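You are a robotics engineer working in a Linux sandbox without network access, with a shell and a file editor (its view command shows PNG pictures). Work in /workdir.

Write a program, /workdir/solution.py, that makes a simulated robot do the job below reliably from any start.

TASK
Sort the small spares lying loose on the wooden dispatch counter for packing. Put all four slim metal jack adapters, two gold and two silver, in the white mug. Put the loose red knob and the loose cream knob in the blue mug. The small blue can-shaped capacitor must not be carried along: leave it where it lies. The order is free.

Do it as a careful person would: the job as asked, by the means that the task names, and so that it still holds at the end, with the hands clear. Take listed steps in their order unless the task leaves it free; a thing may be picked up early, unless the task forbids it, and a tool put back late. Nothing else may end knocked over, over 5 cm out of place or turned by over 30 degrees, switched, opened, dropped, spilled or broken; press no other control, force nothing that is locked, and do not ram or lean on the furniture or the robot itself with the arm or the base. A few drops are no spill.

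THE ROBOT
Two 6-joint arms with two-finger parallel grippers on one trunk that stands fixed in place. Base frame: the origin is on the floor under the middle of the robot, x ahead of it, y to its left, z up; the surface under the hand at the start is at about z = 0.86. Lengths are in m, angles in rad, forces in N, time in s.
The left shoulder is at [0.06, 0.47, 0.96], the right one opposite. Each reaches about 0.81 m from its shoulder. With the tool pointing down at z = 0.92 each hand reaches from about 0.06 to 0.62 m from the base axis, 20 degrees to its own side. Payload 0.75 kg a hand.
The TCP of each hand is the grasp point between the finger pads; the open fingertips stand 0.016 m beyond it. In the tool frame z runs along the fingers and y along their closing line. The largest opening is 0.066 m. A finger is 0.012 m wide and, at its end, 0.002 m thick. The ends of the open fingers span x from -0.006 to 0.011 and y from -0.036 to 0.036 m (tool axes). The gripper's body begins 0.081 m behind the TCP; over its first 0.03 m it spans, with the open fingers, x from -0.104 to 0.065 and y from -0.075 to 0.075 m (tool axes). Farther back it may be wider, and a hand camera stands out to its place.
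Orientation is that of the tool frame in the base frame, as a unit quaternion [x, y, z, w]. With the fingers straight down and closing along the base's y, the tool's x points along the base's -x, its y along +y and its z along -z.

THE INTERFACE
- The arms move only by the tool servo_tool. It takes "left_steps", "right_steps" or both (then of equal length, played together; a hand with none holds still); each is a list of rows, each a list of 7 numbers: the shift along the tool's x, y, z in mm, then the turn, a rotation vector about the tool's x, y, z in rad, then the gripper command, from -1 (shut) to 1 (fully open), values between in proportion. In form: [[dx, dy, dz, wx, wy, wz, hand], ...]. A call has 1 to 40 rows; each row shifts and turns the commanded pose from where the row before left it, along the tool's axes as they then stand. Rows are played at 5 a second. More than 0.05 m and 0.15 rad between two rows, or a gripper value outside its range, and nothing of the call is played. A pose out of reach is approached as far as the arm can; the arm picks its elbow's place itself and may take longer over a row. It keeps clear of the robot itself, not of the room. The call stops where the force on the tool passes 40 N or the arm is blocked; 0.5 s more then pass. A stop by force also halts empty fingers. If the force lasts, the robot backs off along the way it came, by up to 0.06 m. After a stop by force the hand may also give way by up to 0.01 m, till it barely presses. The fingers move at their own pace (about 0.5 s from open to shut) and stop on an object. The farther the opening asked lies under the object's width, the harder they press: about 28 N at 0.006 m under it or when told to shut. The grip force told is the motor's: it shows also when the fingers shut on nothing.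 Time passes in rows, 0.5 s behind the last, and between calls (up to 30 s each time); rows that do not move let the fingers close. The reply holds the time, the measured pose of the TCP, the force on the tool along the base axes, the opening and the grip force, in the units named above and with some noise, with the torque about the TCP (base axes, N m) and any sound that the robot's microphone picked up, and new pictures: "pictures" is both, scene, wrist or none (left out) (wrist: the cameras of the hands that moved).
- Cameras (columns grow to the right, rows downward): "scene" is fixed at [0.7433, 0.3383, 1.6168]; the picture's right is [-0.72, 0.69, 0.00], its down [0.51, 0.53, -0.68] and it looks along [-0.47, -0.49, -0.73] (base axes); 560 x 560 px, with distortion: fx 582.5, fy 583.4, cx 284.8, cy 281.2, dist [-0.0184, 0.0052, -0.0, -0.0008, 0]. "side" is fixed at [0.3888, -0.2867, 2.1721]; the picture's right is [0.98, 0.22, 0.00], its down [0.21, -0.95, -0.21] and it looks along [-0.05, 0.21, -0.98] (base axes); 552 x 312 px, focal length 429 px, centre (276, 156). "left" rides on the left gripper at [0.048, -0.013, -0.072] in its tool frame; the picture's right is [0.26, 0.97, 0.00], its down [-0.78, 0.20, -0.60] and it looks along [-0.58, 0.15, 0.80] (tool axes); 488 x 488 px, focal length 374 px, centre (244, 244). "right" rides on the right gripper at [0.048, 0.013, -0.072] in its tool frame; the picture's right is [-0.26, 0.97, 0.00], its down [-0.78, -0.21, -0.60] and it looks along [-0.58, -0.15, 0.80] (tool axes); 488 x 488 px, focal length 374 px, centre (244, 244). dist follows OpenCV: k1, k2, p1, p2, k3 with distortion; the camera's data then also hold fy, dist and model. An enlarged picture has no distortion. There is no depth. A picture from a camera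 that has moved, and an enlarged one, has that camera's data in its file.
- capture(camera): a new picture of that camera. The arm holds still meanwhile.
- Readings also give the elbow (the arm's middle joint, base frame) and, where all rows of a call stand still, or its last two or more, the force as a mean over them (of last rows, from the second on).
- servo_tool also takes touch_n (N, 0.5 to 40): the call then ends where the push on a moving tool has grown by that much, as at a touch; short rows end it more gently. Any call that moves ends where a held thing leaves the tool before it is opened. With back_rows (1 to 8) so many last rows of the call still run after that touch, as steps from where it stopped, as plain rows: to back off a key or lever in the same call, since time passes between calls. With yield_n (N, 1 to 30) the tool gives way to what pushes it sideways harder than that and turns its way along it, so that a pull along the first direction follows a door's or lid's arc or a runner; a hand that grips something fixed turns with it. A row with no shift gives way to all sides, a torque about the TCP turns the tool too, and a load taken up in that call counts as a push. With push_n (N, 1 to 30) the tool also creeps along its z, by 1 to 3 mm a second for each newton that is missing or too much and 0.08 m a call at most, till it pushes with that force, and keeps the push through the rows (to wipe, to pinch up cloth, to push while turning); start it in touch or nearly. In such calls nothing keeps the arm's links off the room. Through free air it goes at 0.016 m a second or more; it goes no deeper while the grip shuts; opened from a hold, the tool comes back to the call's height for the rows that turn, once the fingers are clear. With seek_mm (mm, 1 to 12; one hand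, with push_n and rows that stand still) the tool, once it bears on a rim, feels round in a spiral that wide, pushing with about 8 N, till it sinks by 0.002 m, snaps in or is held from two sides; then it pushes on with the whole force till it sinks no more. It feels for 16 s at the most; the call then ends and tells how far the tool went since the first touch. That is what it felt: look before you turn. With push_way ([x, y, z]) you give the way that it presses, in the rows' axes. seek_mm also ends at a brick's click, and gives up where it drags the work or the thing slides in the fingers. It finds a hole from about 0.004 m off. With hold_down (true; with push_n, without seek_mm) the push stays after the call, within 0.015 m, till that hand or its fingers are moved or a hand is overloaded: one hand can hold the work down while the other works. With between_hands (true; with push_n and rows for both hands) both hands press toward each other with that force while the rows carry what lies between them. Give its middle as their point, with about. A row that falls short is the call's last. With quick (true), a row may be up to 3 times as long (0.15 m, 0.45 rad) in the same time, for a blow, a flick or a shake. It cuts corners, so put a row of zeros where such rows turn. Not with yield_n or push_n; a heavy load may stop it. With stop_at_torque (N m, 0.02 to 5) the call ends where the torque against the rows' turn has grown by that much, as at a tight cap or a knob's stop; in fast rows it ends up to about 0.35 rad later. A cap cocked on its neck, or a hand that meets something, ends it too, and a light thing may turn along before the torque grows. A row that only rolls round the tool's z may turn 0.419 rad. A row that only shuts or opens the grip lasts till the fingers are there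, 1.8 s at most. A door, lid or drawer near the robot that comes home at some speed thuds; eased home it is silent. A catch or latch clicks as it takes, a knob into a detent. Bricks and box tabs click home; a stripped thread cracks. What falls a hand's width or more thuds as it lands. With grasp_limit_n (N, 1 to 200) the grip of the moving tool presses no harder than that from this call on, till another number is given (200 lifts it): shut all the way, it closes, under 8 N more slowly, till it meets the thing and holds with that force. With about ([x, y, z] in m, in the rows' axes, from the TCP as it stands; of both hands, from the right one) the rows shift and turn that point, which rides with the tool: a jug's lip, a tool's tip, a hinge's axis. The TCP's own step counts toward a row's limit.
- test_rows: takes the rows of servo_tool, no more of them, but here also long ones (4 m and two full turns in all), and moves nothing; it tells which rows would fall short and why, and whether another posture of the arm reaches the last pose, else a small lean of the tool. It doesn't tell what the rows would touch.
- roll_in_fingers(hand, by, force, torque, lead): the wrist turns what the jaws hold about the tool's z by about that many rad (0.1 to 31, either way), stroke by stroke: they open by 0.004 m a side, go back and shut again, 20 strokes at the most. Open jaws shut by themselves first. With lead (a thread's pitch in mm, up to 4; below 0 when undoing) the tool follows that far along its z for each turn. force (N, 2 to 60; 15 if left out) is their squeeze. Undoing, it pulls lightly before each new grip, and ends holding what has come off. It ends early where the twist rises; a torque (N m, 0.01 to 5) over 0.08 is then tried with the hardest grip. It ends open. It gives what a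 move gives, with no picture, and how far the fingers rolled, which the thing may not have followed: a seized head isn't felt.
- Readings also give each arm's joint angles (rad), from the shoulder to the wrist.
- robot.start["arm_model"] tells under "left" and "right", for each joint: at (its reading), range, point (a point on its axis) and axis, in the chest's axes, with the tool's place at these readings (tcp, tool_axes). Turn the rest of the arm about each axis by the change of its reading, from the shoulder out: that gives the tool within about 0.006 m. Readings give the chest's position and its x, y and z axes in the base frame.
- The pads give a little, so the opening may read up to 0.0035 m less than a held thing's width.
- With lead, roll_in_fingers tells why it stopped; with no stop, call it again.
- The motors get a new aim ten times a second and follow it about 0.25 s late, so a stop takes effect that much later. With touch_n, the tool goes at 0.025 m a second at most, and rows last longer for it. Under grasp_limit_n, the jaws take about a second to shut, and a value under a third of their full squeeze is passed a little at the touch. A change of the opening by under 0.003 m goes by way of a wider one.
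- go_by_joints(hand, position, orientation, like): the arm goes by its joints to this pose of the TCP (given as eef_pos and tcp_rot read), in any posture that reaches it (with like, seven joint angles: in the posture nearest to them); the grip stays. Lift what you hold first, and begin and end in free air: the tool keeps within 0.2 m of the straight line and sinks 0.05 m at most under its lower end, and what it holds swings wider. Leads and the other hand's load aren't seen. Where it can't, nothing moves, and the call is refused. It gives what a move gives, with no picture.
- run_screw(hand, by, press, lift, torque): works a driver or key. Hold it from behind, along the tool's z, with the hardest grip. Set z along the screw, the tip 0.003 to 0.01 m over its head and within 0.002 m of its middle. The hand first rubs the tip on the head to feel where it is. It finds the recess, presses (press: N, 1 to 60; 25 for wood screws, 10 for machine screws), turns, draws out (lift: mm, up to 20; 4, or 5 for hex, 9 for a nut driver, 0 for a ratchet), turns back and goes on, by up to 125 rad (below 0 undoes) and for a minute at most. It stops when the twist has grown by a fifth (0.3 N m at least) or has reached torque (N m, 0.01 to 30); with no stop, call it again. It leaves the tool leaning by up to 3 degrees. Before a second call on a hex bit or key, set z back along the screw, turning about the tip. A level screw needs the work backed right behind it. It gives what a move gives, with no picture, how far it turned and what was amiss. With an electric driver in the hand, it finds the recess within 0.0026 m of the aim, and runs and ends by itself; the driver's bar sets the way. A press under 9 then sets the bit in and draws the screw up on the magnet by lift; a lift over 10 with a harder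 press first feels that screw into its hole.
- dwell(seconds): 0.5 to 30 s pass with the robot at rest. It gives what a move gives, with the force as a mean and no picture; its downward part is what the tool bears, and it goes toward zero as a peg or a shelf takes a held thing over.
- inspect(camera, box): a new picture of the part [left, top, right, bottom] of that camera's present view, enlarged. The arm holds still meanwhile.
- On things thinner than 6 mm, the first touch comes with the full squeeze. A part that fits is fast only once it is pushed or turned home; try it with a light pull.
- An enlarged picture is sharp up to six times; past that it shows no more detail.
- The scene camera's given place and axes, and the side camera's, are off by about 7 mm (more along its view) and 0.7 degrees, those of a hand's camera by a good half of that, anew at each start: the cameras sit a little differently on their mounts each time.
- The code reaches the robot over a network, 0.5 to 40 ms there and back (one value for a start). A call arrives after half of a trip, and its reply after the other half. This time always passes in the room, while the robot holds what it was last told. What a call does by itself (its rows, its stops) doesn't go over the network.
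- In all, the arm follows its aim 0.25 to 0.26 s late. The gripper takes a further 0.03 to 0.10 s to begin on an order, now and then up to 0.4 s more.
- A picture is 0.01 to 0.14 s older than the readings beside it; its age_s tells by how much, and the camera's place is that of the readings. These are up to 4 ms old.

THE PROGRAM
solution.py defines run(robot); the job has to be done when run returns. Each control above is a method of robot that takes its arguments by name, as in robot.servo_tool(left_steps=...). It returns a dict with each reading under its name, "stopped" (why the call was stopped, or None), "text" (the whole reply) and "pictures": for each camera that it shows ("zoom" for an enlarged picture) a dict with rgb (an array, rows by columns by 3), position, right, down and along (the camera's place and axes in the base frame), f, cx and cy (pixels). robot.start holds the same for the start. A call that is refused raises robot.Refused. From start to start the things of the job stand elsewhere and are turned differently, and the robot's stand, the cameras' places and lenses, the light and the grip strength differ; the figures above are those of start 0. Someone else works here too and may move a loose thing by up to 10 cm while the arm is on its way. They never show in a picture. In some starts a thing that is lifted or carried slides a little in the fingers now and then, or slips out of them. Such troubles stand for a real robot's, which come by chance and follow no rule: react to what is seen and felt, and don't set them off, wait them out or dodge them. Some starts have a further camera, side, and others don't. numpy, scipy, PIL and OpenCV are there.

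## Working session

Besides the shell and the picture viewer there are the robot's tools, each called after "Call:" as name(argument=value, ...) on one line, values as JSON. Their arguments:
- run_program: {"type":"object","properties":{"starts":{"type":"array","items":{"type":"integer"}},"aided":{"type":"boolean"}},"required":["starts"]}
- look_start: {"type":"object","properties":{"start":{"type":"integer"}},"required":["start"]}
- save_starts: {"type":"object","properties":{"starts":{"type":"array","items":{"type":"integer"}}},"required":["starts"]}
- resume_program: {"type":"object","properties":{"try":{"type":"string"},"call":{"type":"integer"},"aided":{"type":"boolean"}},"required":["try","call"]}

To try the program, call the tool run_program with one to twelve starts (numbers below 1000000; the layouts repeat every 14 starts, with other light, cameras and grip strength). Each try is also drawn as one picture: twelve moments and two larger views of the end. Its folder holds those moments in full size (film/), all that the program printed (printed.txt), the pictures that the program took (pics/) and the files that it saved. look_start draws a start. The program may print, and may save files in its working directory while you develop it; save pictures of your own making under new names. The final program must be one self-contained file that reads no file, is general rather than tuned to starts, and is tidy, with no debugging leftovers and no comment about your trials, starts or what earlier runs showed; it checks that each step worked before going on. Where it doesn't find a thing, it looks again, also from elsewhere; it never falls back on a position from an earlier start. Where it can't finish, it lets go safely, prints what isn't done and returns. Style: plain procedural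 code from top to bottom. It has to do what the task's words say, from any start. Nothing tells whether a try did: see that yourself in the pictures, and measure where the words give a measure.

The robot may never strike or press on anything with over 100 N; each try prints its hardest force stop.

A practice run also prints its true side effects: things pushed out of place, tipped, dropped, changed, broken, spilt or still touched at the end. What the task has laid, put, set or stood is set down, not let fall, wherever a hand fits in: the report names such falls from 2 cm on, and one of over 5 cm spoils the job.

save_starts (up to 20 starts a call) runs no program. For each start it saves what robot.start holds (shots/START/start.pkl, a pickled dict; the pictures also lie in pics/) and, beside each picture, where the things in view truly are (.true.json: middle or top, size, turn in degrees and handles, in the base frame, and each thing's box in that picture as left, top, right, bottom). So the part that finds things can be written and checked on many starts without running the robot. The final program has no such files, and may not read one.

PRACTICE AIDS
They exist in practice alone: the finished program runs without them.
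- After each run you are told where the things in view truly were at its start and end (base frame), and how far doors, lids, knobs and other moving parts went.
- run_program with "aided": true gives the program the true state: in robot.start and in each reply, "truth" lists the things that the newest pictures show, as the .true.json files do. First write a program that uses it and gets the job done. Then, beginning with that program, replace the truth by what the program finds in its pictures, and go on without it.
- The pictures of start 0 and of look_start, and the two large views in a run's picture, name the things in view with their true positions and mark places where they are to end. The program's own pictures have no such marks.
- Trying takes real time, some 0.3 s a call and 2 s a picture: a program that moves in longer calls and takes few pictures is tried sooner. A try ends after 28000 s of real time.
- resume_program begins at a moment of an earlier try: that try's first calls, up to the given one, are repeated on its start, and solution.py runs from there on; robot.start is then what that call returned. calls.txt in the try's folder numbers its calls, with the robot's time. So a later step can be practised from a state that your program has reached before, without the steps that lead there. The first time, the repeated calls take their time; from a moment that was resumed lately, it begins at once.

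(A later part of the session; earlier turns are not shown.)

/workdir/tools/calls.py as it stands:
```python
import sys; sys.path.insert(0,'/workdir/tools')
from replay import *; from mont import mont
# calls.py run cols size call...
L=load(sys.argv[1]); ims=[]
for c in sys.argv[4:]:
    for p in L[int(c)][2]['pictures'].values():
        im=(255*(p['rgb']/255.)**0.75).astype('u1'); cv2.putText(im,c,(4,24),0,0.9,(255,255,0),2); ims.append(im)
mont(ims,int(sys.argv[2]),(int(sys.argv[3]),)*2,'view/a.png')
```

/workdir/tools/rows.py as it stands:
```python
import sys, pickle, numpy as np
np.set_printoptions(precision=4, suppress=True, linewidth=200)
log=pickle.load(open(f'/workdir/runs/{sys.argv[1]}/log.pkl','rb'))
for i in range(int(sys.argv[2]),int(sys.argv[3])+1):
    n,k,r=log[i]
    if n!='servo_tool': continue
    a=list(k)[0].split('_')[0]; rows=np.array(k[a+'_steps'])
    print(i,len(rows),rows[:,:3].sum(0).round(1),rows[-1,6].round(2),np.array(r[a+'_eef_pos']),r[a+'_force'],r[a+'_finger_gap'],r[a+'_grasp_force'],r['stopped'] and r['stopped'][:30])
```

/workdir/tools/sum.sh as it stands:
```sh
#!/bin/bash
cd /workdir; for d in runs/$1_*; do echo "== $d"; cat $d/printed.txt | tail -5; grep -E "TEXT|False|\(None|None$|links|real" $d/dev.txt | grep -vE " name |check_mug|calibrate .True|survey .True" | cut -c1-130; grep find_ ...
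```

Call:
run_program(starts=[210,211,212,213,215,216,217,218,219,223], aided=false)

```text
start 210: the program ran to its end; ended at 349 s after 206 calls; force stops 0; side effects: none; picture: runs/015_start210/film.png
truly, at the start (base frame, m): jack adapter middle [0.43, -0.134, 0.866], turned -72.0 degrees; mug middle [0.584, -0.12, 0.907], turned 27.0 degrees; jack adapter middle [0.49, -0.082, 0.866], turned 175.0 degrees; jack adapter middle [0.343, -0.263, 0.866], turned -100.0 degrees; jack adapter middle [0.33, -0.041, 0.866], turned 46.0 degrees; spare knob middle [0.459, 0.014, 0.869], turned -90.0 degrees; mug middle [0.58, 0.047, 0.907], turned -45.0 degrees; spare knob middle [0.428, 0.113, 0.869], turned -27.0 degrees; capacitor middle [0.365, 0.083, 0.869], turned 17.0 degrees; rubber stamp middle [0.41, 0.23, 0.896], turned 90.0 degrees; tape box middle [0.43, -0.388, 0.87], turned 94.0 degrees; scale tare button middle [0.584, 0.25, 0.909], slid to -0.0 (shut 0.0, open 0.004); ink pad middle [0.41, 0.37, 0.866], turned 93.0 degrees
truly, at the end (base frame, m): jack adapter middle [0.567, -0.118, 0.873], turned -86.0 degrees; mug middle [0.584, -0.12, 0.907], turned 27.0 degrees; jack adapter middle [0.57, -0.14, 0.873], turned -75.0 degrees; jack adapter middle [0.569, -0.13, 0.881], turned 138.0 degrees; jack adapter middle [0.557, -0.116, 0.887], turned -41.0 degrees; spare knob middle [0.577, 0.055, 0.876], turned -85.0 degrees; mug middle [0.58, 0.047, 0.907], turned -45.0 degrees; spare knob middle [0.55, 0.054, 0.878], turned -47.0 degrees; capacitor middle [0.365, 0.083, 0.869], turned 17.0 degrees; ink pad middle [0.41, 0.37, 0.866], turned 93.0 degrees; tape box middle [0.43, -0.388, 0.87], turned 94.0 degrees;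 dispatch card middle [0.41, 0.65, 0.86], turned 90.0 degrees; compact disc case middle [0.43, -0.67, 0.865], turned 100.0 degrees; wrapper power switch middle [0.537, -0.56, 0.899], turned to -0.0 degrees (shut 0.0, open 38.0); wrapper seal button middle [0.546, -0.62, 0.903], slid to -0.0 (shut 0.0, open 0.004); rubber stamp middle [0.41, 0.23, 0.896], turned 90.0 degrees
truly, parts that move: scale tare button slides from 0 (shut) to 4 (open) mm: -0 at the start, -0 to -0 on the way, -0 at the end; top label drawer slides from 0 (shut) to 368 (open) mm: 0 at the start, 0 to 0 on the way, 0 at the end; rewinder feed reel turns from 0 (shut) to 360 (open) degrees: 0 at the start, 0 to 0 on the way, 0 at the end; rewinder crank turns from 0 (shut) to 360 (open) degrees: 0 at the start, 0 to 0 on the way, 0 at the end; top shirt drawer slides from 0 (shut) to 368 (open) mm: 0 at the start, 0 to 0 on the way, 0 at the end; shrink wrapper hood turns from 0 (shut) to 70 (open) degrees: -0 at the start, -0 to -0 on the way, -0 at the end; wrapper power switch turns from 0 (shut) to 38 (open) degrees: -0 at the start, -0 to -0 on the way, -0 at the end; wrapper seal button slides from 0 (shut) to 4 (open) mm: -0 at the start, -0 to -0 on the way, -0 at the end

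start 211: the program ran to its end; ended at 649 s after 366 calls; force stops 0; side effects: none; picture: runs/015_start211/film.png
truly, at the start (base frame, m): jack adapter middle [0.479, -0.24, 0.866], turned -1.0 degrees; mug middle [0.579, -0.242, 0.907], turned 31.0 degrees; jack adapter middle [0.467, -0.321, 0.866], turned -76.0 degrees; jack adapter middle [0.41, -0.247, 0.866], turned 121.0 degrees; jack adapter middle [0.343, -0.184, 0.866], turned 140.0 degrees; spare knob middle [0.377, 0.003, 0.869], turned 51.0 degrees; mug middle [0.556, -0.08, 0.907], turned -45.0 degrees; spare knob middle [0.559, 0.045, 0.869], turned -57.0 degrees; capacitor middle [0.436, -0.086, 0.869], turned 137.0 degrees; ink pad middle [0.41, 0.37, 0.866], turned 93.0 degrees; dispatch card middle [0.41, 0.65, 0.86], turned 90.0 degrees; rubber stamp middle [0.41, 0.23, 0.896], turned 90.0 degrees; tape box middle [0.43, -0.464, 0.87], turned 94.0 degrees; scale tare button middle [0.584, 0.25, 0.909], slid to -0.0 (shut 0.0, open 0.004); printer print button middle [0.715, 0.635, 0.974], slid to -0.0 (shut 0.0, open 0.004); parcel scale middle [0.71, 0.35, 0.887], turned -90.0 degrees
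truly, at the end (base frame, m): jack adapter middle [0.574, -0.256, 0.886], turned -154.0 degrees; mug middle [0.595, -0.234, 0.907], turned 35.0 degrees; jack adapter middle [0.572, -0.234, 0.876], turned -38.0 degrees; jack adapter middle [0.576, -0.252, 0.873], turned -99.0 degrees; jack adapter middle [0.583, -0.241, 0.878], turned -69.0 degrees; spare knob middle [0.511, -0.02, 0.876], turned 58.0 degrees; mug middle [0.513, -0.049, 0.907], turned -54.0 degrees; spare knob middle [0.509, -0.046, 0.878], turned -46.0 degrees; capacitor middle [0.436, -0.086, 0.869], turned 137.0 degrees; tape box middle [0.43, -0.464, 0.87], turned 94.0 degrees; ink pad middle [0.41, 0.37, 0.866], turned 93.0 degrees; dispatch card middle [0.41, 0.65, 0.86], turned 90.0 degrees; compact disc case middle [0.43, -0.67, 0.865], turned 100.0 degrees; wrapper power switch middle [0.537, -0.56, 0.899], turned to -0.0 degrees (shut 0.0, open 38.0); wrapper seal button middle [0.546, -0.62, 0.903], slid to -0.0 (shut 0.0, open 0.004); rubber stamp middle [0.41, 0.23, 0.896], turned 90.0 degrees
truly, parts that move: scale tare button slides from 0 (shut) to 4 (open) mm: -0 at the start, -0 to -0 on the way, -0 at the end; printer print button slides from 0 (shut) to 4 (open) mm: -0 at the start, -0 to -0 on the way, -0 at the end; top label drawer slides from 0 (shut) to 368 (open) mm: 0 at the start, 0 to 0 on the way, 0 at the end; rewinder feed reel turns from 0 (shut) to 360 (open) degrees: 0 at the start, 0 to 0 on the way, 0 at the end; rewinder crank turns from 0 (shut) to 360 (open) degrees: 0 at the start, 0 to 0 on the way, 0 at the end; top shirt drawer slides from 0 (shut) to 368 (open) mm: 0 at the start, 0 to 0 on the way, 0 at the end; shrink wrapper hood turns from 0 (shut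) to 70 (open) degrees: -0 at the start, -0 to -0 on the way, -0 at the end; wrapper power switch turns from 0 (shut) to 38 (open) degrees: -0 at the start, -0 to -0 on the way, -0 at the end

start 212: the program ran to its end; ended at 368 s after 209 calls; force stops 0; side effects: none; picture: runs/015_start212/film.png
truly, at the start (base frame, m): jack adapter middle [0.396, -0.045, 0.866], turned -45.0 degrees; mug middle [0.549, -0.267, 0.907], turned 159.0 degrees; jack adapter middle [0.404, -0.235, 0.866], turned 86.0 degrees; jack adapter middle [0.429, -0.316, 0.866], turned 98.0 degrees; jack adapter middle [0.454, -0.169, 0.866], turned -122.0 degrees; spare knob middle [0.522, -0.14, 0.869], turned 137.0 degrees; mug middle [0.549, 0.058, 0.907], turned -85.0 degrees; spare knob middle [0.473, 0.04, 0.869], turned 172.0 degrees; capacitor middle [0.324, 0.093, 0.869], turned 149.0 degrees; ink pad middle [0.41, 0.37, 0.866], turned 93.0 degrees; dispatch card middle [0.41, 0.65, 0.86], turned 90.0 degrees; rubber stamp middle [0.41, 0.23, 0.896], turned 90.0 degrees; printer print button middle [0.715, 0.635, 0.974], slid to -0.0 (shut 0.0, open 0.004); tape box middle [0.43, -0.44, 0.87], turned 94.0 degrees; parcel scale middle [0.71, 0.35, 0.887], turned -90.0 degrees; printer label knob middle [0.715, 0.698, 0.979], turned to 0.0 degrees (shut 0.0, open 60.0)
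truly, at the end (base frame, m): jack adapter middle [0.568, -0.285, 0.873], turned -77.0 degrees; mug middle [0.549, -0.267, 0.907], turned 160.0 degrees; jack adapter middle [0.569, -0.272, 0.874], turned 114.0 degrees; jack adapter middle [0.571, -0.267, 0.886], turned -113.0 degrees; jack adapter middle [0.557, -0.265, 0.873], turned 135.0 degrees; spare knob middle [0.533, 0.074, 0.878], turned -55.0 degrees; mug middle [0.549, 0.058, 0.907], turned -85.0 degrees; spare knob middle [0.561, 0.07, 0.876], turned 138.0 degrees; capacitor middle [0.324, 0.093, 0.869], turned 149.0 degrees; tape box middle [0.43, -0.44, 0.87], turned 94.0 degrees; ink pad middle [0.41, 0.37, 0.866], turned 93.0 degrees; dispatch card middle [0.41, 0.65, 0.86], turned 90.0 degrees; compact disc case middle [0.43, -0.67, 0.865], turned 100.0 degrees; wrapper power switch middle [0.537, -0.56, 0.899], turned to -0.0 degrees (shut 0.0, open 38.0); wrapper seal button middle [0.546, -0.62, 0.903], slid to -0.0 (shut 0.0, open 0.004); rubber stamp middle [0.41, 0.23, 0.896], turned 90.0 degrees
truly, parts that move: printer print button slides from 0 (shut) to 4 (open) mm: -0 at the start, -0 to -0 on the way, -0 at the end; printer label knob turns from 0 (shut) to 60 (open) degrees: 0 at the start, 0 to 0 on the way, 0 at the end; wrapper power switch turns from 0 (shut) to 38 (open) degrees: -0 at the start, -0 to -0 on the way, -0 at the end; wrapper seal button slides from 0 (shut) to 4 (open) mm: -0 at the start, -0 to -0 on the way, -0 at the end; scale tare button slides from 0 (shut) to 4 (open) mm: -0 at the start, -0 to -0 on the way, -0 at the end; rewinder feed reel turns from 0 (shut) to 360 (open) degrees: 0 at the start, 0 to 0 on the way, 0 at the end; top label drawer slides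 from 0 (shut) to 368 (open) mm: 0 at the start, 0 to 0 on the way, 0 at the end; rewinder crank turns from 0 (shut) to 360 (open) degrees: 0 at the start, 0 to 0 on the way, 0 at the end

start 213: the program ran to its end; ended at 476 s after 281 calls; force stops 0; side effects: none; picture: runs/015_start213/film.png
truly, at the start (base frame, m): jack adapter middle [0.349, -0.144, 0.866], turned 41.0 degrees; mug middle [0.57, -0.25, 0.907], turned 96.0 degrees; jack adapter middle [0.35, -0.295, 0.866], turned 107.0 degrees; jack adapter middle [0.353, -0.226, 0.866], turned 90.0 degrees; jack adapter middle [0.397, -0.061, 0.866], turned 135.0 degrees; spare knob middle [0.436, -0.201, 0.869], turned -14.0 degrees; mug middle [0.576, -0.068, 0.907], turned 2.0 degrees; spare knob middle [0.464, -0.028, 0.869], turned 54.0 degrees; capacitor middle [0.368, 0.014, 0.869], turned 97.0 degrees; ink pad middle [0.41, 0.37, 0.866], turned 93.0 degrees; tape box middle [0.43, -0.426, 0.87], turned 94.0 degrees; dispatch card middle [0.41, 0.65, 0.86], turned 90.0 degrees; rubber stamp middle [0.41, 0.23, 0.896], turned 90.0 degrees; scale tare button middle [0.584, 0.25, 0.909], slid to -0.0 (shut 0.0, open 0.004)
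truly, at the end (base frame, m): jack adapter middle [0.576, -0.279, 0.873], turned 116.0 degrees; mug middle [0.571, -0.249, 0.907], turned 96.0 degrees; jack adapter middle [0.577, -0.272, 0.884], turned -60.0 degrees; jack adapter middle [0.574, -0.266, 0.873], turned -57.0 degrees; jack adapter middle [0.565, -0.257, 0.873], turned -53.0 degrees; spare knob middle [0.553, -0.086, 0.878], turned -159.0 degrees; mug middle [0.576, -0.068, 0.907], turned 2.0 degrees; spare knob middle [0.569, -0.057, 0.876], turned 68.0 degrees; capacitor middle [0.368, 0.014, 0.869], turned 97.0 degrees; tape box middle [0.43, -0.426, 0.87], turned 94.0 degrees; ink pad middle [0.41, 0.37, 0.866], turned 93.0 degrees; dispatch card middle [0.41, 0.65, 0.86], turned 90.0 degrees; compact disc case middle [0.43, -0.67, 0.865], turned 100.0 degrees; wrapper power switch middle [0.537, -0.56, 0.899], turned to -0.0 degrees (shut 0.0, open 38.0); wrapper seal button middle [0.546, -0.62, 0.903], slid to -0.0 (shut 0.0, open 0.004); rubber stamp middle [0.41, 0.23, 0.896], turned 90.0 degrees
truly, parts that move: scale tare button slides from 0 (shut) to 4 (open) mm: -0 at the start, -0 to -0 on the way, -0 at the end; top label drawer slides from 0 (shut) to 368 (open) mm: 0 at the start, 0 to 0 on the way, 0 at the end; rewinder feed reel turns from 0 (shut) to 360 (open) degrees: 0 at the start, 0 to 0 on the way, 0 at the end; wrapper seal button slides from 0 (shut) to 4 (open) mm: -0 at the start, -0 to -0 on the way, -0 at the end; rewinder crank turns from 0 (shut) to 360 (open) degrees: 0 at the start, 0 to 0 on the way, 0 at the end; top shirt drawer slides from 0 (shut) to 368 (open) mm: 0 at the start, 0 to 0 on the way, 0 at the end; shrink wrapper hood turns from 0 (shut)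 to 70 (open) degrees: -0 at the start, -0 to -0 on the way, -0 at the end; mailer cupboard door turns from 0 (shut) to 105 (open) degrees: 0 at the start, 0 to 0 on the way, 0 at the end

start 215: the program ran to its end; ended at 337 s after 199 calls; force stops 0; side effects: none; picture: runs/015_start215/film.png
truly, at the start (base frame, m): jack adapter middle [0.373, -0.196, 0.866], turned 119.0 degrees; mug middle [0.57, -0.293, 0.907], turned -90.0 degrees; jack adapter middle [0.42, -0.301, 0.866], turned 61.0 degrees; jack adapter middle [0.336, -0.286, 0.866], turned 144.0 degrees; jack adapter middle [0.394, -0.07, 0.866], turned 33.0 degrees; spare knob middle [0.444, -0.157, 0.869], turned -60.0 degrees; mug middle [0.565, 0.031, 0.907], turned 147.0 degrees; spare knob middle [0.424, 0.099, 0.869], turned -147.0 degrees; capacitor middle [0.4, 0.01, 0.869], turned 30.0 degrees; ink pad middle [0.41, 0.37, 0.866], turned 93.0 degrees; tape box middle [0.43, -0.471, 0.87], turned 94.0 degrees; dispatch card middle [0.41, 0.65, 0.86], turned 90.0 degrees; rubber stamp middle [0.41, 0.23, 0.896], turned 90.0 degrees; scale tare button middle [0.584, 0.25, 0.909], slid to -0.0 (shut 0.0, open 0.004); wrapper power switch middle [0.537, -0.56, 0.899], turned to -0.0 degrees (shut 0.0, open 38.0); printer print button middle [0.715, 0.635, 0.974], slid to -0.0 (shut 0.0, open 0.004)
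truly, at the end (base frame, m): jack adapter middle [0.575, -0.284, 0.873], turned -62.0 degrees; mug middle [0.57, -0.293, 0.907], turned -90.0 degrees; jack adapter middle [0.556, -0.273, 0.88], turned -165.0 degrees; jack adapter middle [0.568, -0.273, 0.873], turned 121.0 degrees; jack adapter middle [0.569, -0.274, 0.887], turned -71.0 degrees; spare knob middle [0.567, 0.029, 0.878], turned -158.0 degrees; mug middle [0.565, 0.031, 0.907], turned 147.0 degrees; spare knob middle [0.59, 0.01, 0.876], turned -135.0 degrees; capacitor middle [0.4, 0.01, 0.869], turned 30.0 degrees; tape box middle [0.43, -0.471, 0.87], turned 94.0 degrees; ink pad middle [0.41, 0.37, 0.866], turned 93.0 degrees; compact disc case middle [0.43, -0.67, 0.865], turned 100.0 degrees; wrapper power switch middle [0.537, -0.56, 0.899], turned to -0.0 degrees (shut 0.0, open 38.0); rubber stamp middle [0.41, 0.23, 0.896], turned 90.0 degrees; wrapper seal button middle [0.546, -0.62, 0.903], slid to -0.0 (shut 0.0, open 0.004); scale tare button middle [0.584, 0.25, 0.909], slid to -0.0 (shut 0.0, open 0.004)
truly, parts that move: scale tare button slides from 0 (shut) to 4 (open) mm: -0 at the start, -0 to -0 on the way, -0 at the end; wrapper power switch turns from 0 (shut) to 38 (open) degrees: -0 at the start, -0 to -0 on the way, -0 at the end; printer print button slides from 0 (shut) to 4 (open) mm: -0 at the start, -0 to -0 on the way, -0 at the end; wrapper seal button slides from 0 (shut) to 4 (open) mm: -0 at the start, -0 to -0 on the way, -0 at the end; rewinder feed reel turns from 0 (shut) to 360 (open) degrees: 0 at the start, 0 to 0 on the way, 0 at the end; rewinder crank turns from 0 (shut) to 360 (open) degrees: 0 at the start, 0 to 0 on the way, 0 at the end; shrink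 wrapper hood turns from 0 (shut) to 70 (open) degrees: -0 at the start, -0 to -0 on the way, -0 at the end; top shirt drawer slides from 0 (shut) to 368 (open) mm: 0 at the start, 0 to 0 on the way, 0 at the end

start 216: the program ran to its end; ended at 336 s after 199 calls; force stops 0; side effects: none; picture: runs/015_start216/film.png
truly, at the start (base frame, m): jack adapter middle [0.471, -0.192, 0.866], turned -25.0 degrees; mug middle [0.554, -0.213, 0.907], turned 105.0 degrees; jack adapter middle [0.361, -0.33, 0.866], turned -18.0 degrees; jack adapter middle [0.334, -0.234, 0.866], turned -178.0 degrees; jack adapter middle [0.384, -0.103, 0.866], turned 166.0 degrees; spare knob middle [0.475, -0.04, 0.869], turned -40.0 degrees; mug middle [0.576, -0.052, 0.907], turned -38.0 degrees; spare knob middle [0.428, 0.124, 0.869], turned -115.0 degrees; capacitor middle [0.42, 0.033, 0.869], turned 113.0 degrees; ink pad middle [0.41, 0.37, 0.866], turned 93.0 degrees; dispatch card middle [0.41, 0.65, 0.86], turned 90.0 degrees; rubber stamp middle [0.41, 0.23, 0.896], turned 90.0 degrees; scale tare button middle [0.584, 0.25, 0.909], slid to -0.0 (shut 0.0, open 0.004); printer print button middle [0.715, 0.635, 0.974], slid to -0.0 (shut 0.0, open 0.004); tape box middle [0.43, -0.479, 0.87], turned 94.0 degrees; parcel scale middle [0.71, 0.35, 0.887], turned -90.0 degrees
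truly, at the end (base frame, m): jack adapter middle [0.557, -0.223, 0.873], turned -74.0 degrees; mug middle [0.554, -0.213, 0.907], turned 105.0 degrees; jack adapter middle [0.552, -0.241, 0.877], turned 70.0 degrees; jack adapter middle [0.559, -0.232, 0.882], turned 62.0 degrees; jack adapter middle [0.552, -0.22, 0.888], turned -41.0 degrees; spare knob middle [0.574, -0.042, 0.876], turned -16.0 degrees; mug middle [0.576, -0.052, 0.907], turned -38.0 degrees; spare knob middle [0.554, -0.056, 0.878], turned -24.0 degrees; capacitor middle [0.42, 0.033, 0.869], turned 113.0 degrees; tape box middle [0.43, -0.479, 0.87], turned 94.0 degrees; ink pad middle [0.41, 0.37, 0.866], turned 93.0 degrees; dispatch card middle [0.41, 0.65, 0.86], turned 90.0 degrees; compact disc case middle [0.43, -0.67, 0.865], turned 100.0 degrees; wrapper power switch middle [0.537, -0.56, 0.899], turned to -0.0 degrees (shut 0.0, open 38.0); wrapper seal button middle [0.546, -0.62, 0.903], slid to -0.0 (shut 0.0, open 0.004); rubber stamp middle [0.41, 0.23, 0.896], turned 90.0 degrees
truly, parts that move: scale tare button slides from 0 (shut) to 4 (open) mm: -0 at the start, -0 to -0 on the way, -0 at the end; printer print button slides from 0 (shut) to 4 (open) mm: -0 at the start, -0 to -0 on the way, -0 at the end; top label drawer slides from 0 (shut) to 368 (open) mm: 0 at the start, 0 to 0 on the way, 0 at the end; rewinder feed reel turns from 0 (shut) to 360 (open) degrees: 0 at the start, 0 to 0 on the way, 0 at the end; top shirt drawer slides from 0 (shut) to 368 (open) mm: 0 at the start, 0 to 0 on the way, 0 at the end; rewinder crank turns from 0 (shut) to 360 (open) degrees: 0 at the start, 0 to 0 on the way, 0 at the end; shrink wrapper hood turns from 0 (shut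) to 70 (open) degrees: -0 at the start, -0 to -0 on the way, -0 at the end; wrapper power switch turns from 0 (shut) to 38 (open) degrees: -0 at the start, -0 to -0 on the way, -0 at the end

start 217: the program ran to its end; ended at 336 s after 188 calls; force stops 0; side effects: none; picture: runs/015_start217/film.png
truly, at the start (base frame, m): jack adapter middle [0.54, -0.124, 0.866], turned -61.0 degrees; mug middle [0.62, -0.19, 0.907], turned -90.0 degrees; jack adapter middle [0.455, -0.155, 0.866], turned -112.0 degrees; jack adapter middle [0.388, -0.158, 0.866], turned 144.0 degrees; jack adapter middle [0.379, -0.031, 0.866], turned 160.0 degrees; spare knob middle [0.437, 0.117, 0.869], turned 122.0 degrees; mug middle [0.547, -0.007, 0.907], turned -8.0 degrees; spare knob middle [0.38, 0.121, 0.869], turned 175.0 degrees; capacitor middle [0.442, -0.006, 0.869], turned -37.0 degrees; rubber stamp middle [0.46, 0.18, 0.896], turned 90.0 degrees; tape box middle [0.48, -0.369, 0.87], turned 94.0 degrees; ink pad middle [0.46, 0.32, 0.866], turned 93.0 degrees; scale tare button middle [0.634, 0.2, 0.909], slid to -0.0 (shut 0.0, open 0.004)
truly, at the end (base frame, m): jack adapter middle [0.614, -0.163, 0.873], turned 119.0 degrees; mug middle [0.62, -0.19, 0.907], turned -90.0 degrees; jack adapter middle [0.622, -0.173, 0.877], turned -70.0 degrees; jack adapter middle [0.618, -0.185, 0.873], turned 85.0 degrees; jack adapter middle [0.607, -0.167, 0.888], turned 135.0 degrees; spare knob middle [0.53, -0.022, 0.876], turned -146.0 degrees; mug middle [0.547, -0.007, 0.907], turned -8.0 degrees; spare knob middle [0.53, 0.017, 0.878], turned 165.0 degrees; capacitor middle [0.442, -0.006, 0.869], turned -37.0 degrees; dispatch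 card middle [0.46, 0.6, 0.86], turned 90.0 degrees; tape box middle [0.48, -0.369, 0.87], turned 94.0 degrees; ink pad middle [0.46, 0.32, 0.866], turned 93.0 degrees; compact disc case middle [0.48, -0.72, 0.865], turned 100.0 degrees; wrapper power switch middle [0.587, -0.61, 0.899], turned to -0.0 degrees (shut 0.0, open 38.0); wrapper seal button middle [0.596, -0.67, 0.903], slid to -0.0 (shut 0.0, open 0.004); rubber stamp middle [0.46, 0.18, 0.896], turned 90.0 degrees
truly, parts that move: scale tare button slides from 0 (shut) to 4 (open) mm: -0 at the start, -0 to -0 on the way, -0 at the end; rewinder feed reel turns from 0 (shut) to 360 (open) degrees: 0 at the start, 0 to 0 on the way, 0 at the end; wrapper power switch turns from 0 (shut) to 38 (open) degrees: -0 at the start, -0 to -0 on the way, -0 at the end; top shirt drawer slides from 0 (shut) to 368 (open) mm: 0 at the start, 0 to 0 on the way, 0 at the end; rewinder crank turns from 0 (shut) to 360 (open) degrees: 0 at the start, 0 to 0 on the way, 0 at the end; shrink wrapper hood turns from 0 (shut) to 70 (open) degrees: -0 at the start, -0 to -0 on the way, -0 at the end; mailer cupboard door turns from 0 (shut) to 105 (open) degrees: 0 at the start, 0 to 0 on the way, 0 at the end; wrapper seal button slides from 0 (shut) to 4 (open) mm: -0 at the start, -0 to -0 on the way, -0 at the end

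start 218: the program ran to its end; ended at 349 s after 212 calls; force stops 0; side effects: none; picture: runs/015_start218/film.png
truly, at the start (base frame, m): jack adapter middle [0.579, -0.041, 0.866], turned 29.0 degrees; mug middle [0.613, -0.168, 0.907], turned -90.0 degrees; jack adapter middle [0.507, -0.125, 0.866], turned 177.0 degrees; jack adapter middle [0.34, -0.114, 0.866], turned -9.0 degrees; jack adapter middle [0.397, -0.013, 0.866], turned -114.0 degrees; spare knob middle [0.486, -0.055, 0.869], turned 163.0 degrees; mug middle [0.613, 0.068, 0.907], turned 90.0 degrees; spare knob middle [0.471, 0.113, 0.869], turned -141.0 degrees; capacitor middle [0.326, 0.14, 0.869], turned 178.0 degrees; rubber stamp middle [0.41, 0.23, 0.896], turned 90.0 degrees; tape box middle [0.473, -0.347, 0.87], turned 94.0 degrees; ink pad middle [0.41, 0.37, 0.866], turned 93.0 degrees; scale tare button middle [0.584, 0.25, 0.909], slid to -0.0 (shut 0.0, open 0.004)
truly, at the end (base frame, m): jack adapter middle [0.61, -0.151, 0.873], turned -21.0 degrees; mug middle [0.613, -0.168, 0.907], turned -90.0 degrees; jack adapter middle [0.611, -0.135, 0.885], turned 17.0 degrees; jack adapter middle [0.615, -0.163, 0.878], turned -102.0 degrees; jack adapter middle [0.617, -0.151, 0.884], turned -67.0 degrees; spare knob middle [0.616, 0.043, 0.876], turned 170.0 degrees; mug middle [0.613, 0.068, 0.907], turned 90.0 degrees; spare knob middle [0.627, 0.062, 0.878], turned -78.0 degrees; capacitor middle [0.326, 0.14, 0.869], turned 178.0 degrees; ink pad middle [0.41, 0.37, 0.866], turned 93.0 degrees; dispatch card middle [0.41, 0.65, 0.86], turned 90.0 degrees; compact disc case middle [0.43, -0.67, 0.865], turned 100.0 degrees; tape box middle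 [0.473, -0.347, 0.87], turned 94.0 degrees; wrapper power switch middle [0.537, -0.56, 0.899], turned to -0.0 degrees (shut 0.0, open 38.0); wrapper seal button middle [0.546, -0.62, 0.903], slid to -0.0 (shut 0.0, open 0.004); rubber stamp middle [0.41, 0.23, 0.896], turned 90.0 degrees
truly, parts that move: scale tare button slides from 0 (shut) to 4 (open) mm: -0 at the start, -0 to -0 on the way, -0 at the end; top label drawer slides from 0 (shut) to 368 (open) mm: 0 at the start, 0 to 0 on the way, 0 at the end; printer print button slides from 0 (shut) to 4 (open) mm: -0 at the start, -0 to -0 on the way, -0 at the end; rewinder feed reel turns from 0 (shut) to 360 (open) degrees: 0 at the start, 0 to 0 on the way, 0 at the end; rewinder crank turns from 0 (shut) to 360 (open) degrees: 0 at the start, 0 to 0 on the way, 0 at the end; top shirt drawer slides from 0 (shut) to 368 (open) mm: 0 at the start, 0 to 0 on the way, 0 at the end; shrink wrapper hood turns from 0 (shut) to 70 (open) degrees: -0 at the start, -0 to -0 on the way, -0 at the end; wrapper power switch turns from 0 (shut) to 38 (open) degrees: -0 at the start, -0 to -0 on the way, -0 at the end

start 219: the program ran to its end; ended at 430 s after 232 calls; force stops 0; side effects: none; picture: runs/015_start219/film.png
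truly, at the start (base frame, m): jack adapter middle [0.397, -0.034, 0.866], turned -2.0 degrees; mug middle [0.572, -0.176, 0.907], turned 121.0 degrees; jack adapter middle [0.47, -0.286, 0.866], turned -101.0 degrees; jack adapter middle [0.338, -0.185, 0.866], turned 92.0 degrees; jack adapter middle [0.383, -0.122, 0.866], turned -152.0 degrees; spare knob middle [0.463, -0.18, 0.869], turned -67.0 degrees; mug middle [0.561, 0.055, 0.907], turned 97.0 degrees; spare knob middle [0.325, -0.037, 0.869], turned -165.0 degrees; capacitor middle [0.375, 0.035, 0.869], turned -44.0 degrees; ink pad middle [0.41, 0.37, 0.866], turned 93.0 degrees; tape box middle [0.43, -0.414, 0.87], turned 94.0 degrees; dispatch card middle [0.41, 0.65, 0.86], turned 90.0 degrees; rubber stamp middle [0.41, 0.23, 0.896], turned 90.0 degrees; scale tare button middle [0.584, 0.25, 0.909], slid to -0.0 (shut 0.0, open 0.004); printer print button middle [0.715, 0.635, 0.974], slid to -0.0 (shut 0.0, open 0.004); parcel scale middle [0.71, 0.35, 0.887], turned -90.0 degrees
truly, at the end (base frame, m): jack adapter middle [0.574, -0.182, 0.873], turned -62.0 degrees; mug middle [0.572, -0.177, 0.907], turned 121.0 degrees; jack adapter middle [0.584, -0.191, 0.873], turned -74.0 degrees; jack adapter middle [0.581, -0.198, 0.884], turned -93.0 degrees; jack adapter middle [0.581, -0.204, 0.873], turned -89.0 degrees; spare knob middle [0.573, 0.054, 0.876], turned -59.0 degrees; mug middle [0.561, 0.055, 0.907], turned 97.0 degrees; spare knob middle [0.548, 0.049, 0.876], turned 27.0 degrees; capacitor middle [0.375, 0.035, 0.869], turned -44.0 degrees; tape box middle [0.43, -0.414, 0.87], turned 94.0 degrees; ink pad middle [0.41, 0.37, 0.866], turned 93.0 degrees; dispatch card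 middle [0.41, 0.65, 0.86], turned 90.0 degrees; compact disc case middle [0.43, -0.67, 0.865], turned 100.0 degrees; wrapper power switch middle [0.537, -0.56, 0.899], turned to -0.0 degrees (shut 0.0, open 38.0); wrapper seal button middle [0.546, -0.62, 0.903], slid to -0.0 (shut 0.0, open 0.004); rubber stamp middle [0.41, 0.23, 0.896], turned 90.0 degrees
truly, parts that move: scale tare button slides from 0 (shut) to 4 (open) mm: -0 at the start, -0 to -0 on the way, -0 at the end; printer print button slides from 0 (shut) to 4 (open) mm: -0 at the start, -0 to -0 on the way, -0 at the end; wrapper power switch turns from 0 (shut) to 38 (open) degrees: -0 at the start, -0 to -0 on the way, -0 at the end; wrapper seal button slides from 0 (shut) to 4 (open) mm: -0 at the start, -0 to -0 on the way, -0 at the end; rewinder feed reel turns from 0 (shut) to 360 (open) degrees: 0 at the start, 0 to 0 on the way, 0 at the end; rewinder crank turns from 0 (shut) to 360 (open) degrees: 0 at the start, 0 to 0 on the way, 0 at the end; shrink wrapper hood turns from 0 (shut) to 70 (open) degrees: -0 at the start, -0 to -0 on the way, -0 at the end; top shirt drawer slides from 0 (shut) to 368 (open) mm: 0 at the start, 0 to 0 on the way, 0 at the end

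start 223: the program ran to its end; ended at 347 s after 201 calls; force stops 0; side effects: none; picture: runs/015_start223/film.png
truly, at the start (base frame, m): jack adapter middle [0.366, -0.191, 0.866], turned -87.0 degrees; mug middle [0.583, -0.215, 0.907], turned -51.0 degrees; jack adapter middle [0.533, -0.33, 0.866], turned 31.0 degrees; jack adapter middle [0.425, -0.26, 0.866], turned 86.0 degrees; jack adapter middle [0.383, -0.038, 0.866], turned -137.0 degrees; spare knob middle [0.462, -0.172, 0.869], turned -14.0 degrees; mug middle [0.582, -0.038, 0.907], turned 71.0 degrees; spare knob middle [0.447, 0.112, 0.869], turned 144.0 degrees; capacitor middle [0.396, -0.1, 0.869], turned 87.0 degrees; ink pad middle [0.41, 0.37, 0.866], turned 93.0 degrees; dispatch card middle [0.41, 0.65, 0.86], turned 90.0 degrees; rubber stamp middle [0.41, 0.23, 0.896], turned 90.0 degrees; scale tare button middle [0.584, 0.25, 0.909], slid to -0.0 (shut 0.0, open 0.004); printer print button middle [0.715, 0.635, 0.974], slid to -0.0 (shut 0.0, open 0.004); tape box middle [0.43, -0.468, 0.87], turned 94.0 degrees; parcel scale middle [0.71, 0.35, 0.887], turned -90.0 degrees
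truly, at the end (base frame, m): jack adapter middle [0.584, -0.205, 0.888], turned -47.0 degrees; mug middle [0.583, -0.215, 0.907], turned -51.0 degrees; jack adapter middle [0.569, -0.202, 0.873], turned -103.0 degrees; jack adapter middle [0.564, -0.191, 0.877], turned -51.0 degrees; jack adapter middle [0.569, -0.203, 0.886], turned -41.0 degrees; spare knob middle [0.572, -0.069, 0.876], turned 38.0 degrees; mug middle [0.582, -0.038, 0.907], turned 71.0 degrees; spare knob middle [0.591, -0.053, 0.878], turned -86.0 degrees; capacitor middle [0.396, -0.1, 0.869], turned 87.0 degrees; tape box middle [0.43, -0.468, 0.87], turned 94.0 degrees; ink pad middle [0.41, 0.37, 0.866], turned 93.0 degrees; dispatch card middle [0.41, 0.65, 0.86], turned 90.0 degrees; compact disc case middle [0.43, -0.67, 0.865], turned 100.0 degrees; wrapper power switch middle [0.537, -0.56, 0.899], turned to -0.0 degrees (shut 0.0, open 38.0); rubber stamp middle [0.41, 0.23, 0.896], turned 90.0 degrees; wrapper seal button middle [0.546, -0.62, 0.903], slid to -0.0 (shut 0.0, open 0.004)
truly, parts that move: scale tare button slides from 0 (shut) to 4 (open) mm: -0 at the start, -0 to -0 on the way, -0 at the end; printer print button slides from 0 (shut) to 4 (open) mm: -0 at the start, -0 to -0 on the way, -0 at the end; top label drawer slides from 0 (shut) to 368 (open) mm: 0 at the start, 0 to 0 on the way, 0 at the end; rewinder feed reel turns from 0 (shut) to 360 (open) degrees: 0 at the start, 0 to 0 on the way, 0 at the end; top shirt drawer slides from 0 (shut) to 368 (open) mm: 0 at the start, 0 to 0 on the way, 0 at the end; rewinder crank turns from 0 (shut) to 360 (open) degrees: 0 at the start, 0 to 0 on the way, 0 at the end; shrink wrapper hood turns from 0 (shut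) to 70 (open) degrees: -0 at the start, -0 to -0 on the way, -0 at the end; mailer cupboard door turns from 0 (shut) to 105 (open) degrees: 0 at the start, 0 to 0 on the way, 0 at the end
```

```bash
cd /workdir; tools/sum.sh 015; grep -vE "check_mug|  name " runs/015_start211/dev.txt | cut -c1-190
```

```text
== runs/015_start210
[30 t=49.5] calibrate links 73 marks 3668 miss 0.30
[206 t=348.5] real 899 cpu 23
adapter(326,-32,-45)0.63 | mug 0.42 0.46 | chg 0.265 0.36 
== runs/015_start211
[30 t=48.2] calibrate links 84 marks 4189 miss 0.27
[40 t=78.3]    TEXT ['stopped in row 10 (right hand): the held thing left the tool; the commanded pose is now the measured one']
[42 t=80.8] pick_up (False, 0.0257)
[107 t=186.7]    TEXT ['stopped in row 10 (right hand): the held thing left the tool; the commanded pose is now the measured one']
[109 t=189.3] pick_up (False, 0.0261)
[276 t=478.1] put_in False
[366 t=648.9] real 1524 cpu 46
adapter(509,-225,-80)0.48 adapter(509,-226,-80)0.60 | mug 0.41 0.43 | chg 0.332 0.356 
== runs/015_start212
[30 t=48.6] calibrate links 86 marks 4212 miss 0.27
[119 t=207.9] plan_move knob(534,-140,0)0.74 right grasp [ 7  3 25] release None
[209 t=368.5] real 943 cpu 27
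adapter(427,-320,10)0.67 | mug 0.49 0.72 | chg 0.139 0.433 
== runs/015_start213
[30 t=48.1] calibrate links 84 marks 4291 miss 0.45
[63 t=112.3] settle False n=4 err [ 0.7 -0.8  4.4]
[65 t=116.2] pick_up (False, 0.0259)
[174 t=287.6] settle False n=2 err [1.3 0.3 4.7]
[199 t=330.1] pick_up (False, 0.0381)
[281 t=475.5] real 1165 cpu 36
| mug 0.4 0.46 | chg 0.243 0.336 
== runs/015_start215
[30 t=48.0] calibrate links 81 marks 3926 miss 0.31
[199 t=337.3] real 868 cpu 21
| mug 0.41 0.54 | chg 0.257 0.445 
== runs/015_start216
[30 t=48.5] calibrate links 77 marks 3641 miss 0.37
[199 t=336.2] real 869 cpu 22
| mug 0.47 0.47 | chg 0.356 0.443 
== runs/015_start217
[30 t=49.0] calibrate links 73 marks 3659 miss 0.27
[188 t=336.5] real 863 cpu 23
adapter(669,-236,65)0.47 | mug 0.43 0.53 | chg 0.339 0.356 
== runs/015_start218
[30 t=49.0] calibrate links 81 marks 4150 miss 0.27
[212 t=349.2] real 889 cpu 27
| mug 0.43 0.54 | chg 0.376 0.399 
== runs/015_start219
[30 t=49.1] calibrate links 80 marks 3948 miss 0.24
[79 t=143.6] still_there False
[81 t=147.2] pick_up (False, 0.026)
[232 t=429.6] real 1014 cpu 32
knob(331,-33,0)0.62 knob(330,-33,0)0.66 | mug 0.41 0.55 | chg 0.368 0.484 
== runs/015_start223
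[30 t=48.8] calibrate links 81 marks 3952 miss 0.39
[201 t=347.2] real 894 cpu 23
| mug 0.61 0.75 | chg 0.341 0.448 
[30 t=48.2] calibrate (True, None)
[30 t=48.2] calibrate links 84 marks 4189 miss 0.27
[30 t=48.2] find_mugs {'blue': ([538.0, -65.0], -42), 'white': ([558.0, -249.0], 30)}
[30 t=48.2] find_spares adapter(474,-224,-90)0.85 adapter(392,-254,29)0.85 knob(372,4,0)0.82 knob(553,46,0)0.82 adapter(475,-318,-165)0.78 adapter(328,-196,50)0.75
[30 t=48.2] survey (True, 0, None)
[30 t=48.2] plan_move adapter(474,-224,-90)0.85 right grasp [-10 -26  68] release [25 10 25]
[35 t=72.2] lower True err [1.1 1.7 8.4]
[36 t=72.2] still_there True
[38 t=74.1] settle True n=2 err [-1.3 -0.1 -0.5]
[40 t=78.3]    TEXT ['stopped in row 10 (right hand): the held thing left the tool; the commanded pose is now the measured one']
[42 t=80.8] pick_up (False, 0.0257)
[72 t=132.0] find_mugs {'blue': ([497.0, -33.0], -51), 'white': ([558.0, -248.0], 27)}
[72 t=132.0] find_spares knob(372,4,0)0.88 adapter(508,-225,-90)0.88 adapter(392,-253,29)0.85 knob(553,47,0)0.85 adapter(328,-195,50)0.83 adapter(475,-318,-165)0.78
[72 t=132.0] survey (True, 1, None)
[72 t=132.0] plan_move knob(372,4,0)0.88 right grasp [  4  -1 -17] release [25  0  0]
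[76 t=146.1] lower True err [-0.  -0.1  3. ]
[77 t=146.1] still_there True
[79 t=147.8] settle True n=2 err [0.3 0.1 0.2]
[82 t=152.7] pick_up (True, 0.0177)
[85 t=155.8] lower True err [-0.9 -2.6 26.4]
[86 t=155.8] still_there True
[90 t=160.1] settle True n=4 err [-0.5 -0.5  1.3]
[92 t=163.3] put_in True
[94 t=168.3] changed_share (0.356, 9.15)
[94 t=168.3] plan_move adapter(508,-225,-90)0.88 right grasp [   8  -47 -108] release [ 10 -10 150]
[99 t=177.8] lower True err [1.4 1.4 4.6]
[100 t=177.8] still_there True
[103 t=180.4] settle True n=3 err [ 0.2 -0.1 -0.7]
[105 t=182.4] settle True n=1 err [-0.9  1.2  0.4]
[107 t=186.7]    TEXT ['stopped in row 10 (right hand): the held thing left the tool; the commanded pose is now the measured one']
[109 t=189.3] pick_up (False, 0.0261)
[139 t=240.2] find_mugs {'blue': ([497.0, -33.0], -54), 'white': ([559.0, -248.0], 27)}
[139 t=240.2] find_spares knob(553,46,0)0.82 adapter(393,-254,29)0.81 adapter(476,-318,-165)0.72 adapter(329,-195,50)0.71 adapter(509,-225,-80)0.48
[139 t=240.2] survey (True, 2, None)
[139 t=240.2] plan_move knob(553,46,0)0.82 left grasp [ 26  -9 -19] release [40  0  0]
[144 t=261.1] lower True err [ 2.8 -0.1 21.4]
[145 t=261.1] still_there True
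[148 t=263.9] settle True n=3 err [ 1.   0.9 -0.3]
[151 t=269.1] pick_up (True, 0.018)
[154 t=272.6] lower True err [-4.4  1.7 20.2]
[155 t=272.6] still_there True
[160 t=277.0] settle True n=5 err [-0.1 -0.8  1.1]
[162 t=280.7] put_in True
[164 t=285.6] changed_share (0.332, 1.71)
[164 t=285.6] plan_move adapter(393,-254,29)0.81 right grasp [ 0  0 -3] release [ 20 -10 150]
[169 t=303.0] lower True err [-0.  -0.3 14.3]
[170 t=303.0] still_there True
[173 t=305.8] settle True n=3 err [-0.2  0.4 -0.9]
[175 t=309.9] pick_up (True, 0.0115)
[178 t=317.0] lower True err [3.4 1.  5.9]
[179 t=317.0] still_there True
[183 t=320.9] settle True n=4 err [ 0.1 -0.2  2. ]
[185 t=324.4] put_in True
[188 t=334.1] changed_share (0.537, 7.86)
[188 t=334.1] plan_move adapter(476,-318,-165)0.72 right grasp [ 4 -4 -5] release [35  0  0]
[190 t=341.9] lower True err [ 2.7  2.4 20.8]
[191 t=341.9] still_there True
[195 t=345.5] settle True n=4 err [1.  0.2 0.9]
[197 t=349.5] pick_up (True, 0.0115)
[200 t=353.1] lower True err [-2.   1.6 19.2]
[201 t=353.1] still_there True
[205 t=356.8] settle True n=4 err [-0.3 -1.  -0.7]
[208 t=361.0] put_in True
[210 t=365.9] changed_share (0.72, 6.23)
[210 t=365.9] plan_move adapter(329,-195,50)0.71 right grasp [0 0 4] release [  20   10 -150]
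[212 t=375.6] lower True err [-2.  -0.1 13.7]
[213 t=375.6] still_there True
[216 t=378.3] settle True n=3 err [ 0.6 -0.6 -0.5]
[218 t=382.4] pick_up (True, 0.0114)
[221 t=390.3] lower True err [ 5.5 -2.2  7.4]
[222 t=390.3] still_there True
[226 t=393.8] settle True n=4 err [0.9 0.4 1. ]
[228 t=397.1] put_in True
[230 t=398.4] changed_share (0.544, 6.49)
[260 t=448.4] find_mugs {'blue': ([496.0, -33.0], -54), 'white': ([559.0, -249.0], 30)}
[260 t=448.4] find_spares adapter(509,-226,-80)0.60
[260 t=448.4] survey (True, 3, None)
[260 t=448.4] plan_move adapter(509,-226,-80)0.60 right grasp [ -5 -34 -76] release [  5 -10 126]
[264 t=461.6] lower True err [3.  0.8 5.9]
[265 t=461.6] still_there True
[268 t=464.0] settle True n=3 err [-0.2  0.1  0.7]
[271 t=466.7] settle True n=2 err [0.7 0.  0.4]
[274 t=471.7] pick_up (True, 0.0112)
[276 t=478.1] put_in False
[278 t=484.0] lower True err [-1.6  2.9  1.7]
[281 t=486.6] settle True n=3 err [-0.9 -0.1  0.8]
[284 t=491.5] set_down True
[314 t=545.1] find_mugs {'blue': ([497.0, -33.0], -54), 'white': ([574.0, -242.0], 30)}
[314 t=545.1] find_spares adapter(358,96,130)0.86
[314 t=545.1] survey (True, 4, None)
[314 t=545.1] plan_move adapter(358,96,130)0.86 right grasp [21 20 60] release [ 10 -10 125]
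[318 t=563.4] lower True err [0.2 1.1 6.1]
[319 t=563.4] still_there True
[321 t=565.3] settle True n=2 err [-0.3 -0.3  0.5]
[324 t=570.3] pick_up (True, 0.0113)
[327 t=576.0] lower True err [2.8 2.4 4.6]
[328 t=576.0] still_there True
[331 t=578.9] settle True n=3 err [-0.2 -0.4  1.4]
[333 t=582.2] put_in True
[335 t=590.7] changed_share (0.368, 5.54)
[365 t=641.6] find_mugs {'blue': ([497.0, -33.0], -51), 'white': ([574.0, -242.0], 33)}
[365 t=641.6] find_spares 
[365 t=641.6] survey (True, 5, None)
[366 t=648.9] END
[366 t=648.9] real 1524 cpu 46
```

```bash
cd /workdir && python3 tools/rows.py 015_start211 34 42; echo; python3 tools/rows.py 015_start211 98 109; echo;  python3 tools/rows.py 015_start211 261 277; python3 tools/calls.py 015_start211 3 488 36 100 265 262 276 
```

```text
34 34 [ 46.9   5.6 -19.2] -0.21 [ 0.4785 -0.2117  1.0311] [-21.7, -20.9, -10.5] 0.026 0.0 None
35 10 [-65.3   9.1 115.3] -0.21 [ 0.479  -0.2077  0.9069] [8.3, 6.6, 11.2] 0.026 0.2 None
37 3 [-8.2  2.8 18.3] -0.21 [ 0.4767 -0.2087  0.8824] [4.9, 4.1, 5.9] 0.026 0.0 None
38 1 [-2.  -0.7  5.4] -0.21 [ 0.4766 -0.2095  0.8757] [-6.7, -3.9, 3.6] 0.026 0.0 None
39 4 [0. 0. 0.] -1.0 [ 0.478  -0.2091  0.8752] [7.3, 8.0, 6.4] 0.0114 31.8 None
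40 10 [  72.3   -9.3 -128.5] -1.0 [ 0.478  -0.2094  0.9912] [14.1, 13.0, 6.6] 0.0 25.5 stopped in row 10 (right hand)
41 2 [ 16.1  -0.7 -27. ] -1.0 [ 0.4765 -0.2103  1.0268] [-22.0, -20.5, -9.8] 0.0 24.9 None
42 4 [0. 0. 0.] -0.21 [ 0.4772 -0.2104  1.0272] [3.4, 2.4, 5.1] 0.0257 0.1 None

98 13 [ 22.7 -58.2 -29.9] -0.21 [ 0.501  -0.2101  1.034 ] [-13.3, -16.2, -4.9] 0.0259 0.0 None
99 9 [ 85.3 -48.7  82.4] -0.21 [ 0.5038 -0.2041  0.9106] [2.4, 4.8, 5.5] 0.0259 0.1 None
101 3 [12.  -9.7 13.4] -0.21 [ 0.5032 -0.2057  0.8905] [2.6, 4.5, 5.5] 0.0259 0.0 None
102 1 [ 4.3 -3.1  3.3] -0.21 [ 0.5031 -0.2053  0.8854] [0.1, 1.1, 4.8] 0.0259 0.0 None
103 1 [ 1.1 -1.5  0.7] -0.21 [ 0.5024 -0.2054  0.8829] [-1.0, -1.2, 4.6] 0.0258 0.0 None
104 4 [0. 0. 0.] -0.48 [ 0.5021 -0.2057  0.8814] [3.6, 3.3, 4.9] 0.0165 0.2 None
105 1 [-1.   0.9  2.1] -0.48 [ 0.503  -0.2062  0.8814] [-2.7, -2.0, 4.3] 0.0165 0.2 None
106 4 [0. 0. 0.] -1.0 [ 0.5035 -0.2065  0.8815] [5.2, 7.2, 5.7] 0.0111 31.9 None
107 10 [-95.4  58.1 -93.5] -1.0 [ 0.5053 -0.2069  1.0002] [7.8, 8.9, 5.2] 0.0 25.1 stopped in row 10 (right hand)
108 2 [-18.5   9.6 -17.1] -1.0 [ 0.5046 -0.2075  1.0142] [-7.3, -8.1, -8.0] 0.0 25.0 None
109 4 [0. 0. 0.] -0.21 [ 0.5045 -0.2076  1.0153] [-5.7, -7.5, -7.2] 0.0261 0.2 None

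261 9 [-129.8  171.7   44.4] 1.0 [ 0.5662 -0.2438  1.0087] [7.2, 2.8, 7.0] 0.0663 0.1 None
263 15 [ 31.3 -47.2 -24. ] -0.21 [ 0.512  -0.2164  1.0175] [-23.0, -21.6, -10.1] 0.0258 0.0 None
264 9 [64.5 21.  90.1] -0.21 [ 0.5158 -0.2113  0.9108] [4.6, 3.3, 6.1] 0.0258 0.1 None
266 1 [ 2.4 -2.5  1.4] -0.21 [ 0.5134 -0.2111  0.9067] [-5.1, -3.9, 2.5] 0.0258 0.0 None
267 2 [10.3  1.9 16. ] -0.21 [ 0.5113 -0.2132  0.889 ] [4.3, 4.3, 6.1] 0.0258 0.1 None
268 1 [3.  2.8 4.5] -0.21 [ 0.5125 -0.2119  0.8833] [4.1, 3.2, 5.7] 0.0258 0.0 None
269 4 [0. 0. 0.] -0.48 [ 0.5124 -0.2121  0.8824] [4.6, 2.6, 5.2] 0.0169 0.5 None
270 1 [-0.1  0.2  2.2] -0.48 [ 0.513  -0.212   0.8816] [2.3, 3.0, 5.8] 0.0171 0.4 None
271 1 [-0.3 -0.4  1.4] -0.48 [ 0.5139 -0.2131  0.8811] [3.9, 3.8, 7.2] 0.0174 1.1 None
272 4 [0. 0. 0.] -1.0 [ 0.5139 -0.214   0.8809] [7.2, 9.7, 9.5] 0.0112 31.9 None
273 10 [ -84.4  -23.8 -117. ] -1.0 [ 0.5149 -0.2148  1.0024] [-8.1, -6.2, -9.2] 0.0112 32.2 None
274 2 [-14.1  -4.5 -19.8] -1.0 [ 0.5158 -0.2152  1.0225] [-0.7, -1.5, -9.8] 0.0112 32.2 None
275 29 [ -6.3 -24.7 -10.7] -1.0 [ 0.5461 -0.2297  1.0526] [13.8, 9.3, 1.4] 0.0112 32.0 None
277 14 [-329.6 -113.7  100.1] -1.0 [0.3607 0.0896 1.0293] [-18.6, -26.3, -9.7] 0.0112 32.1 None
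```

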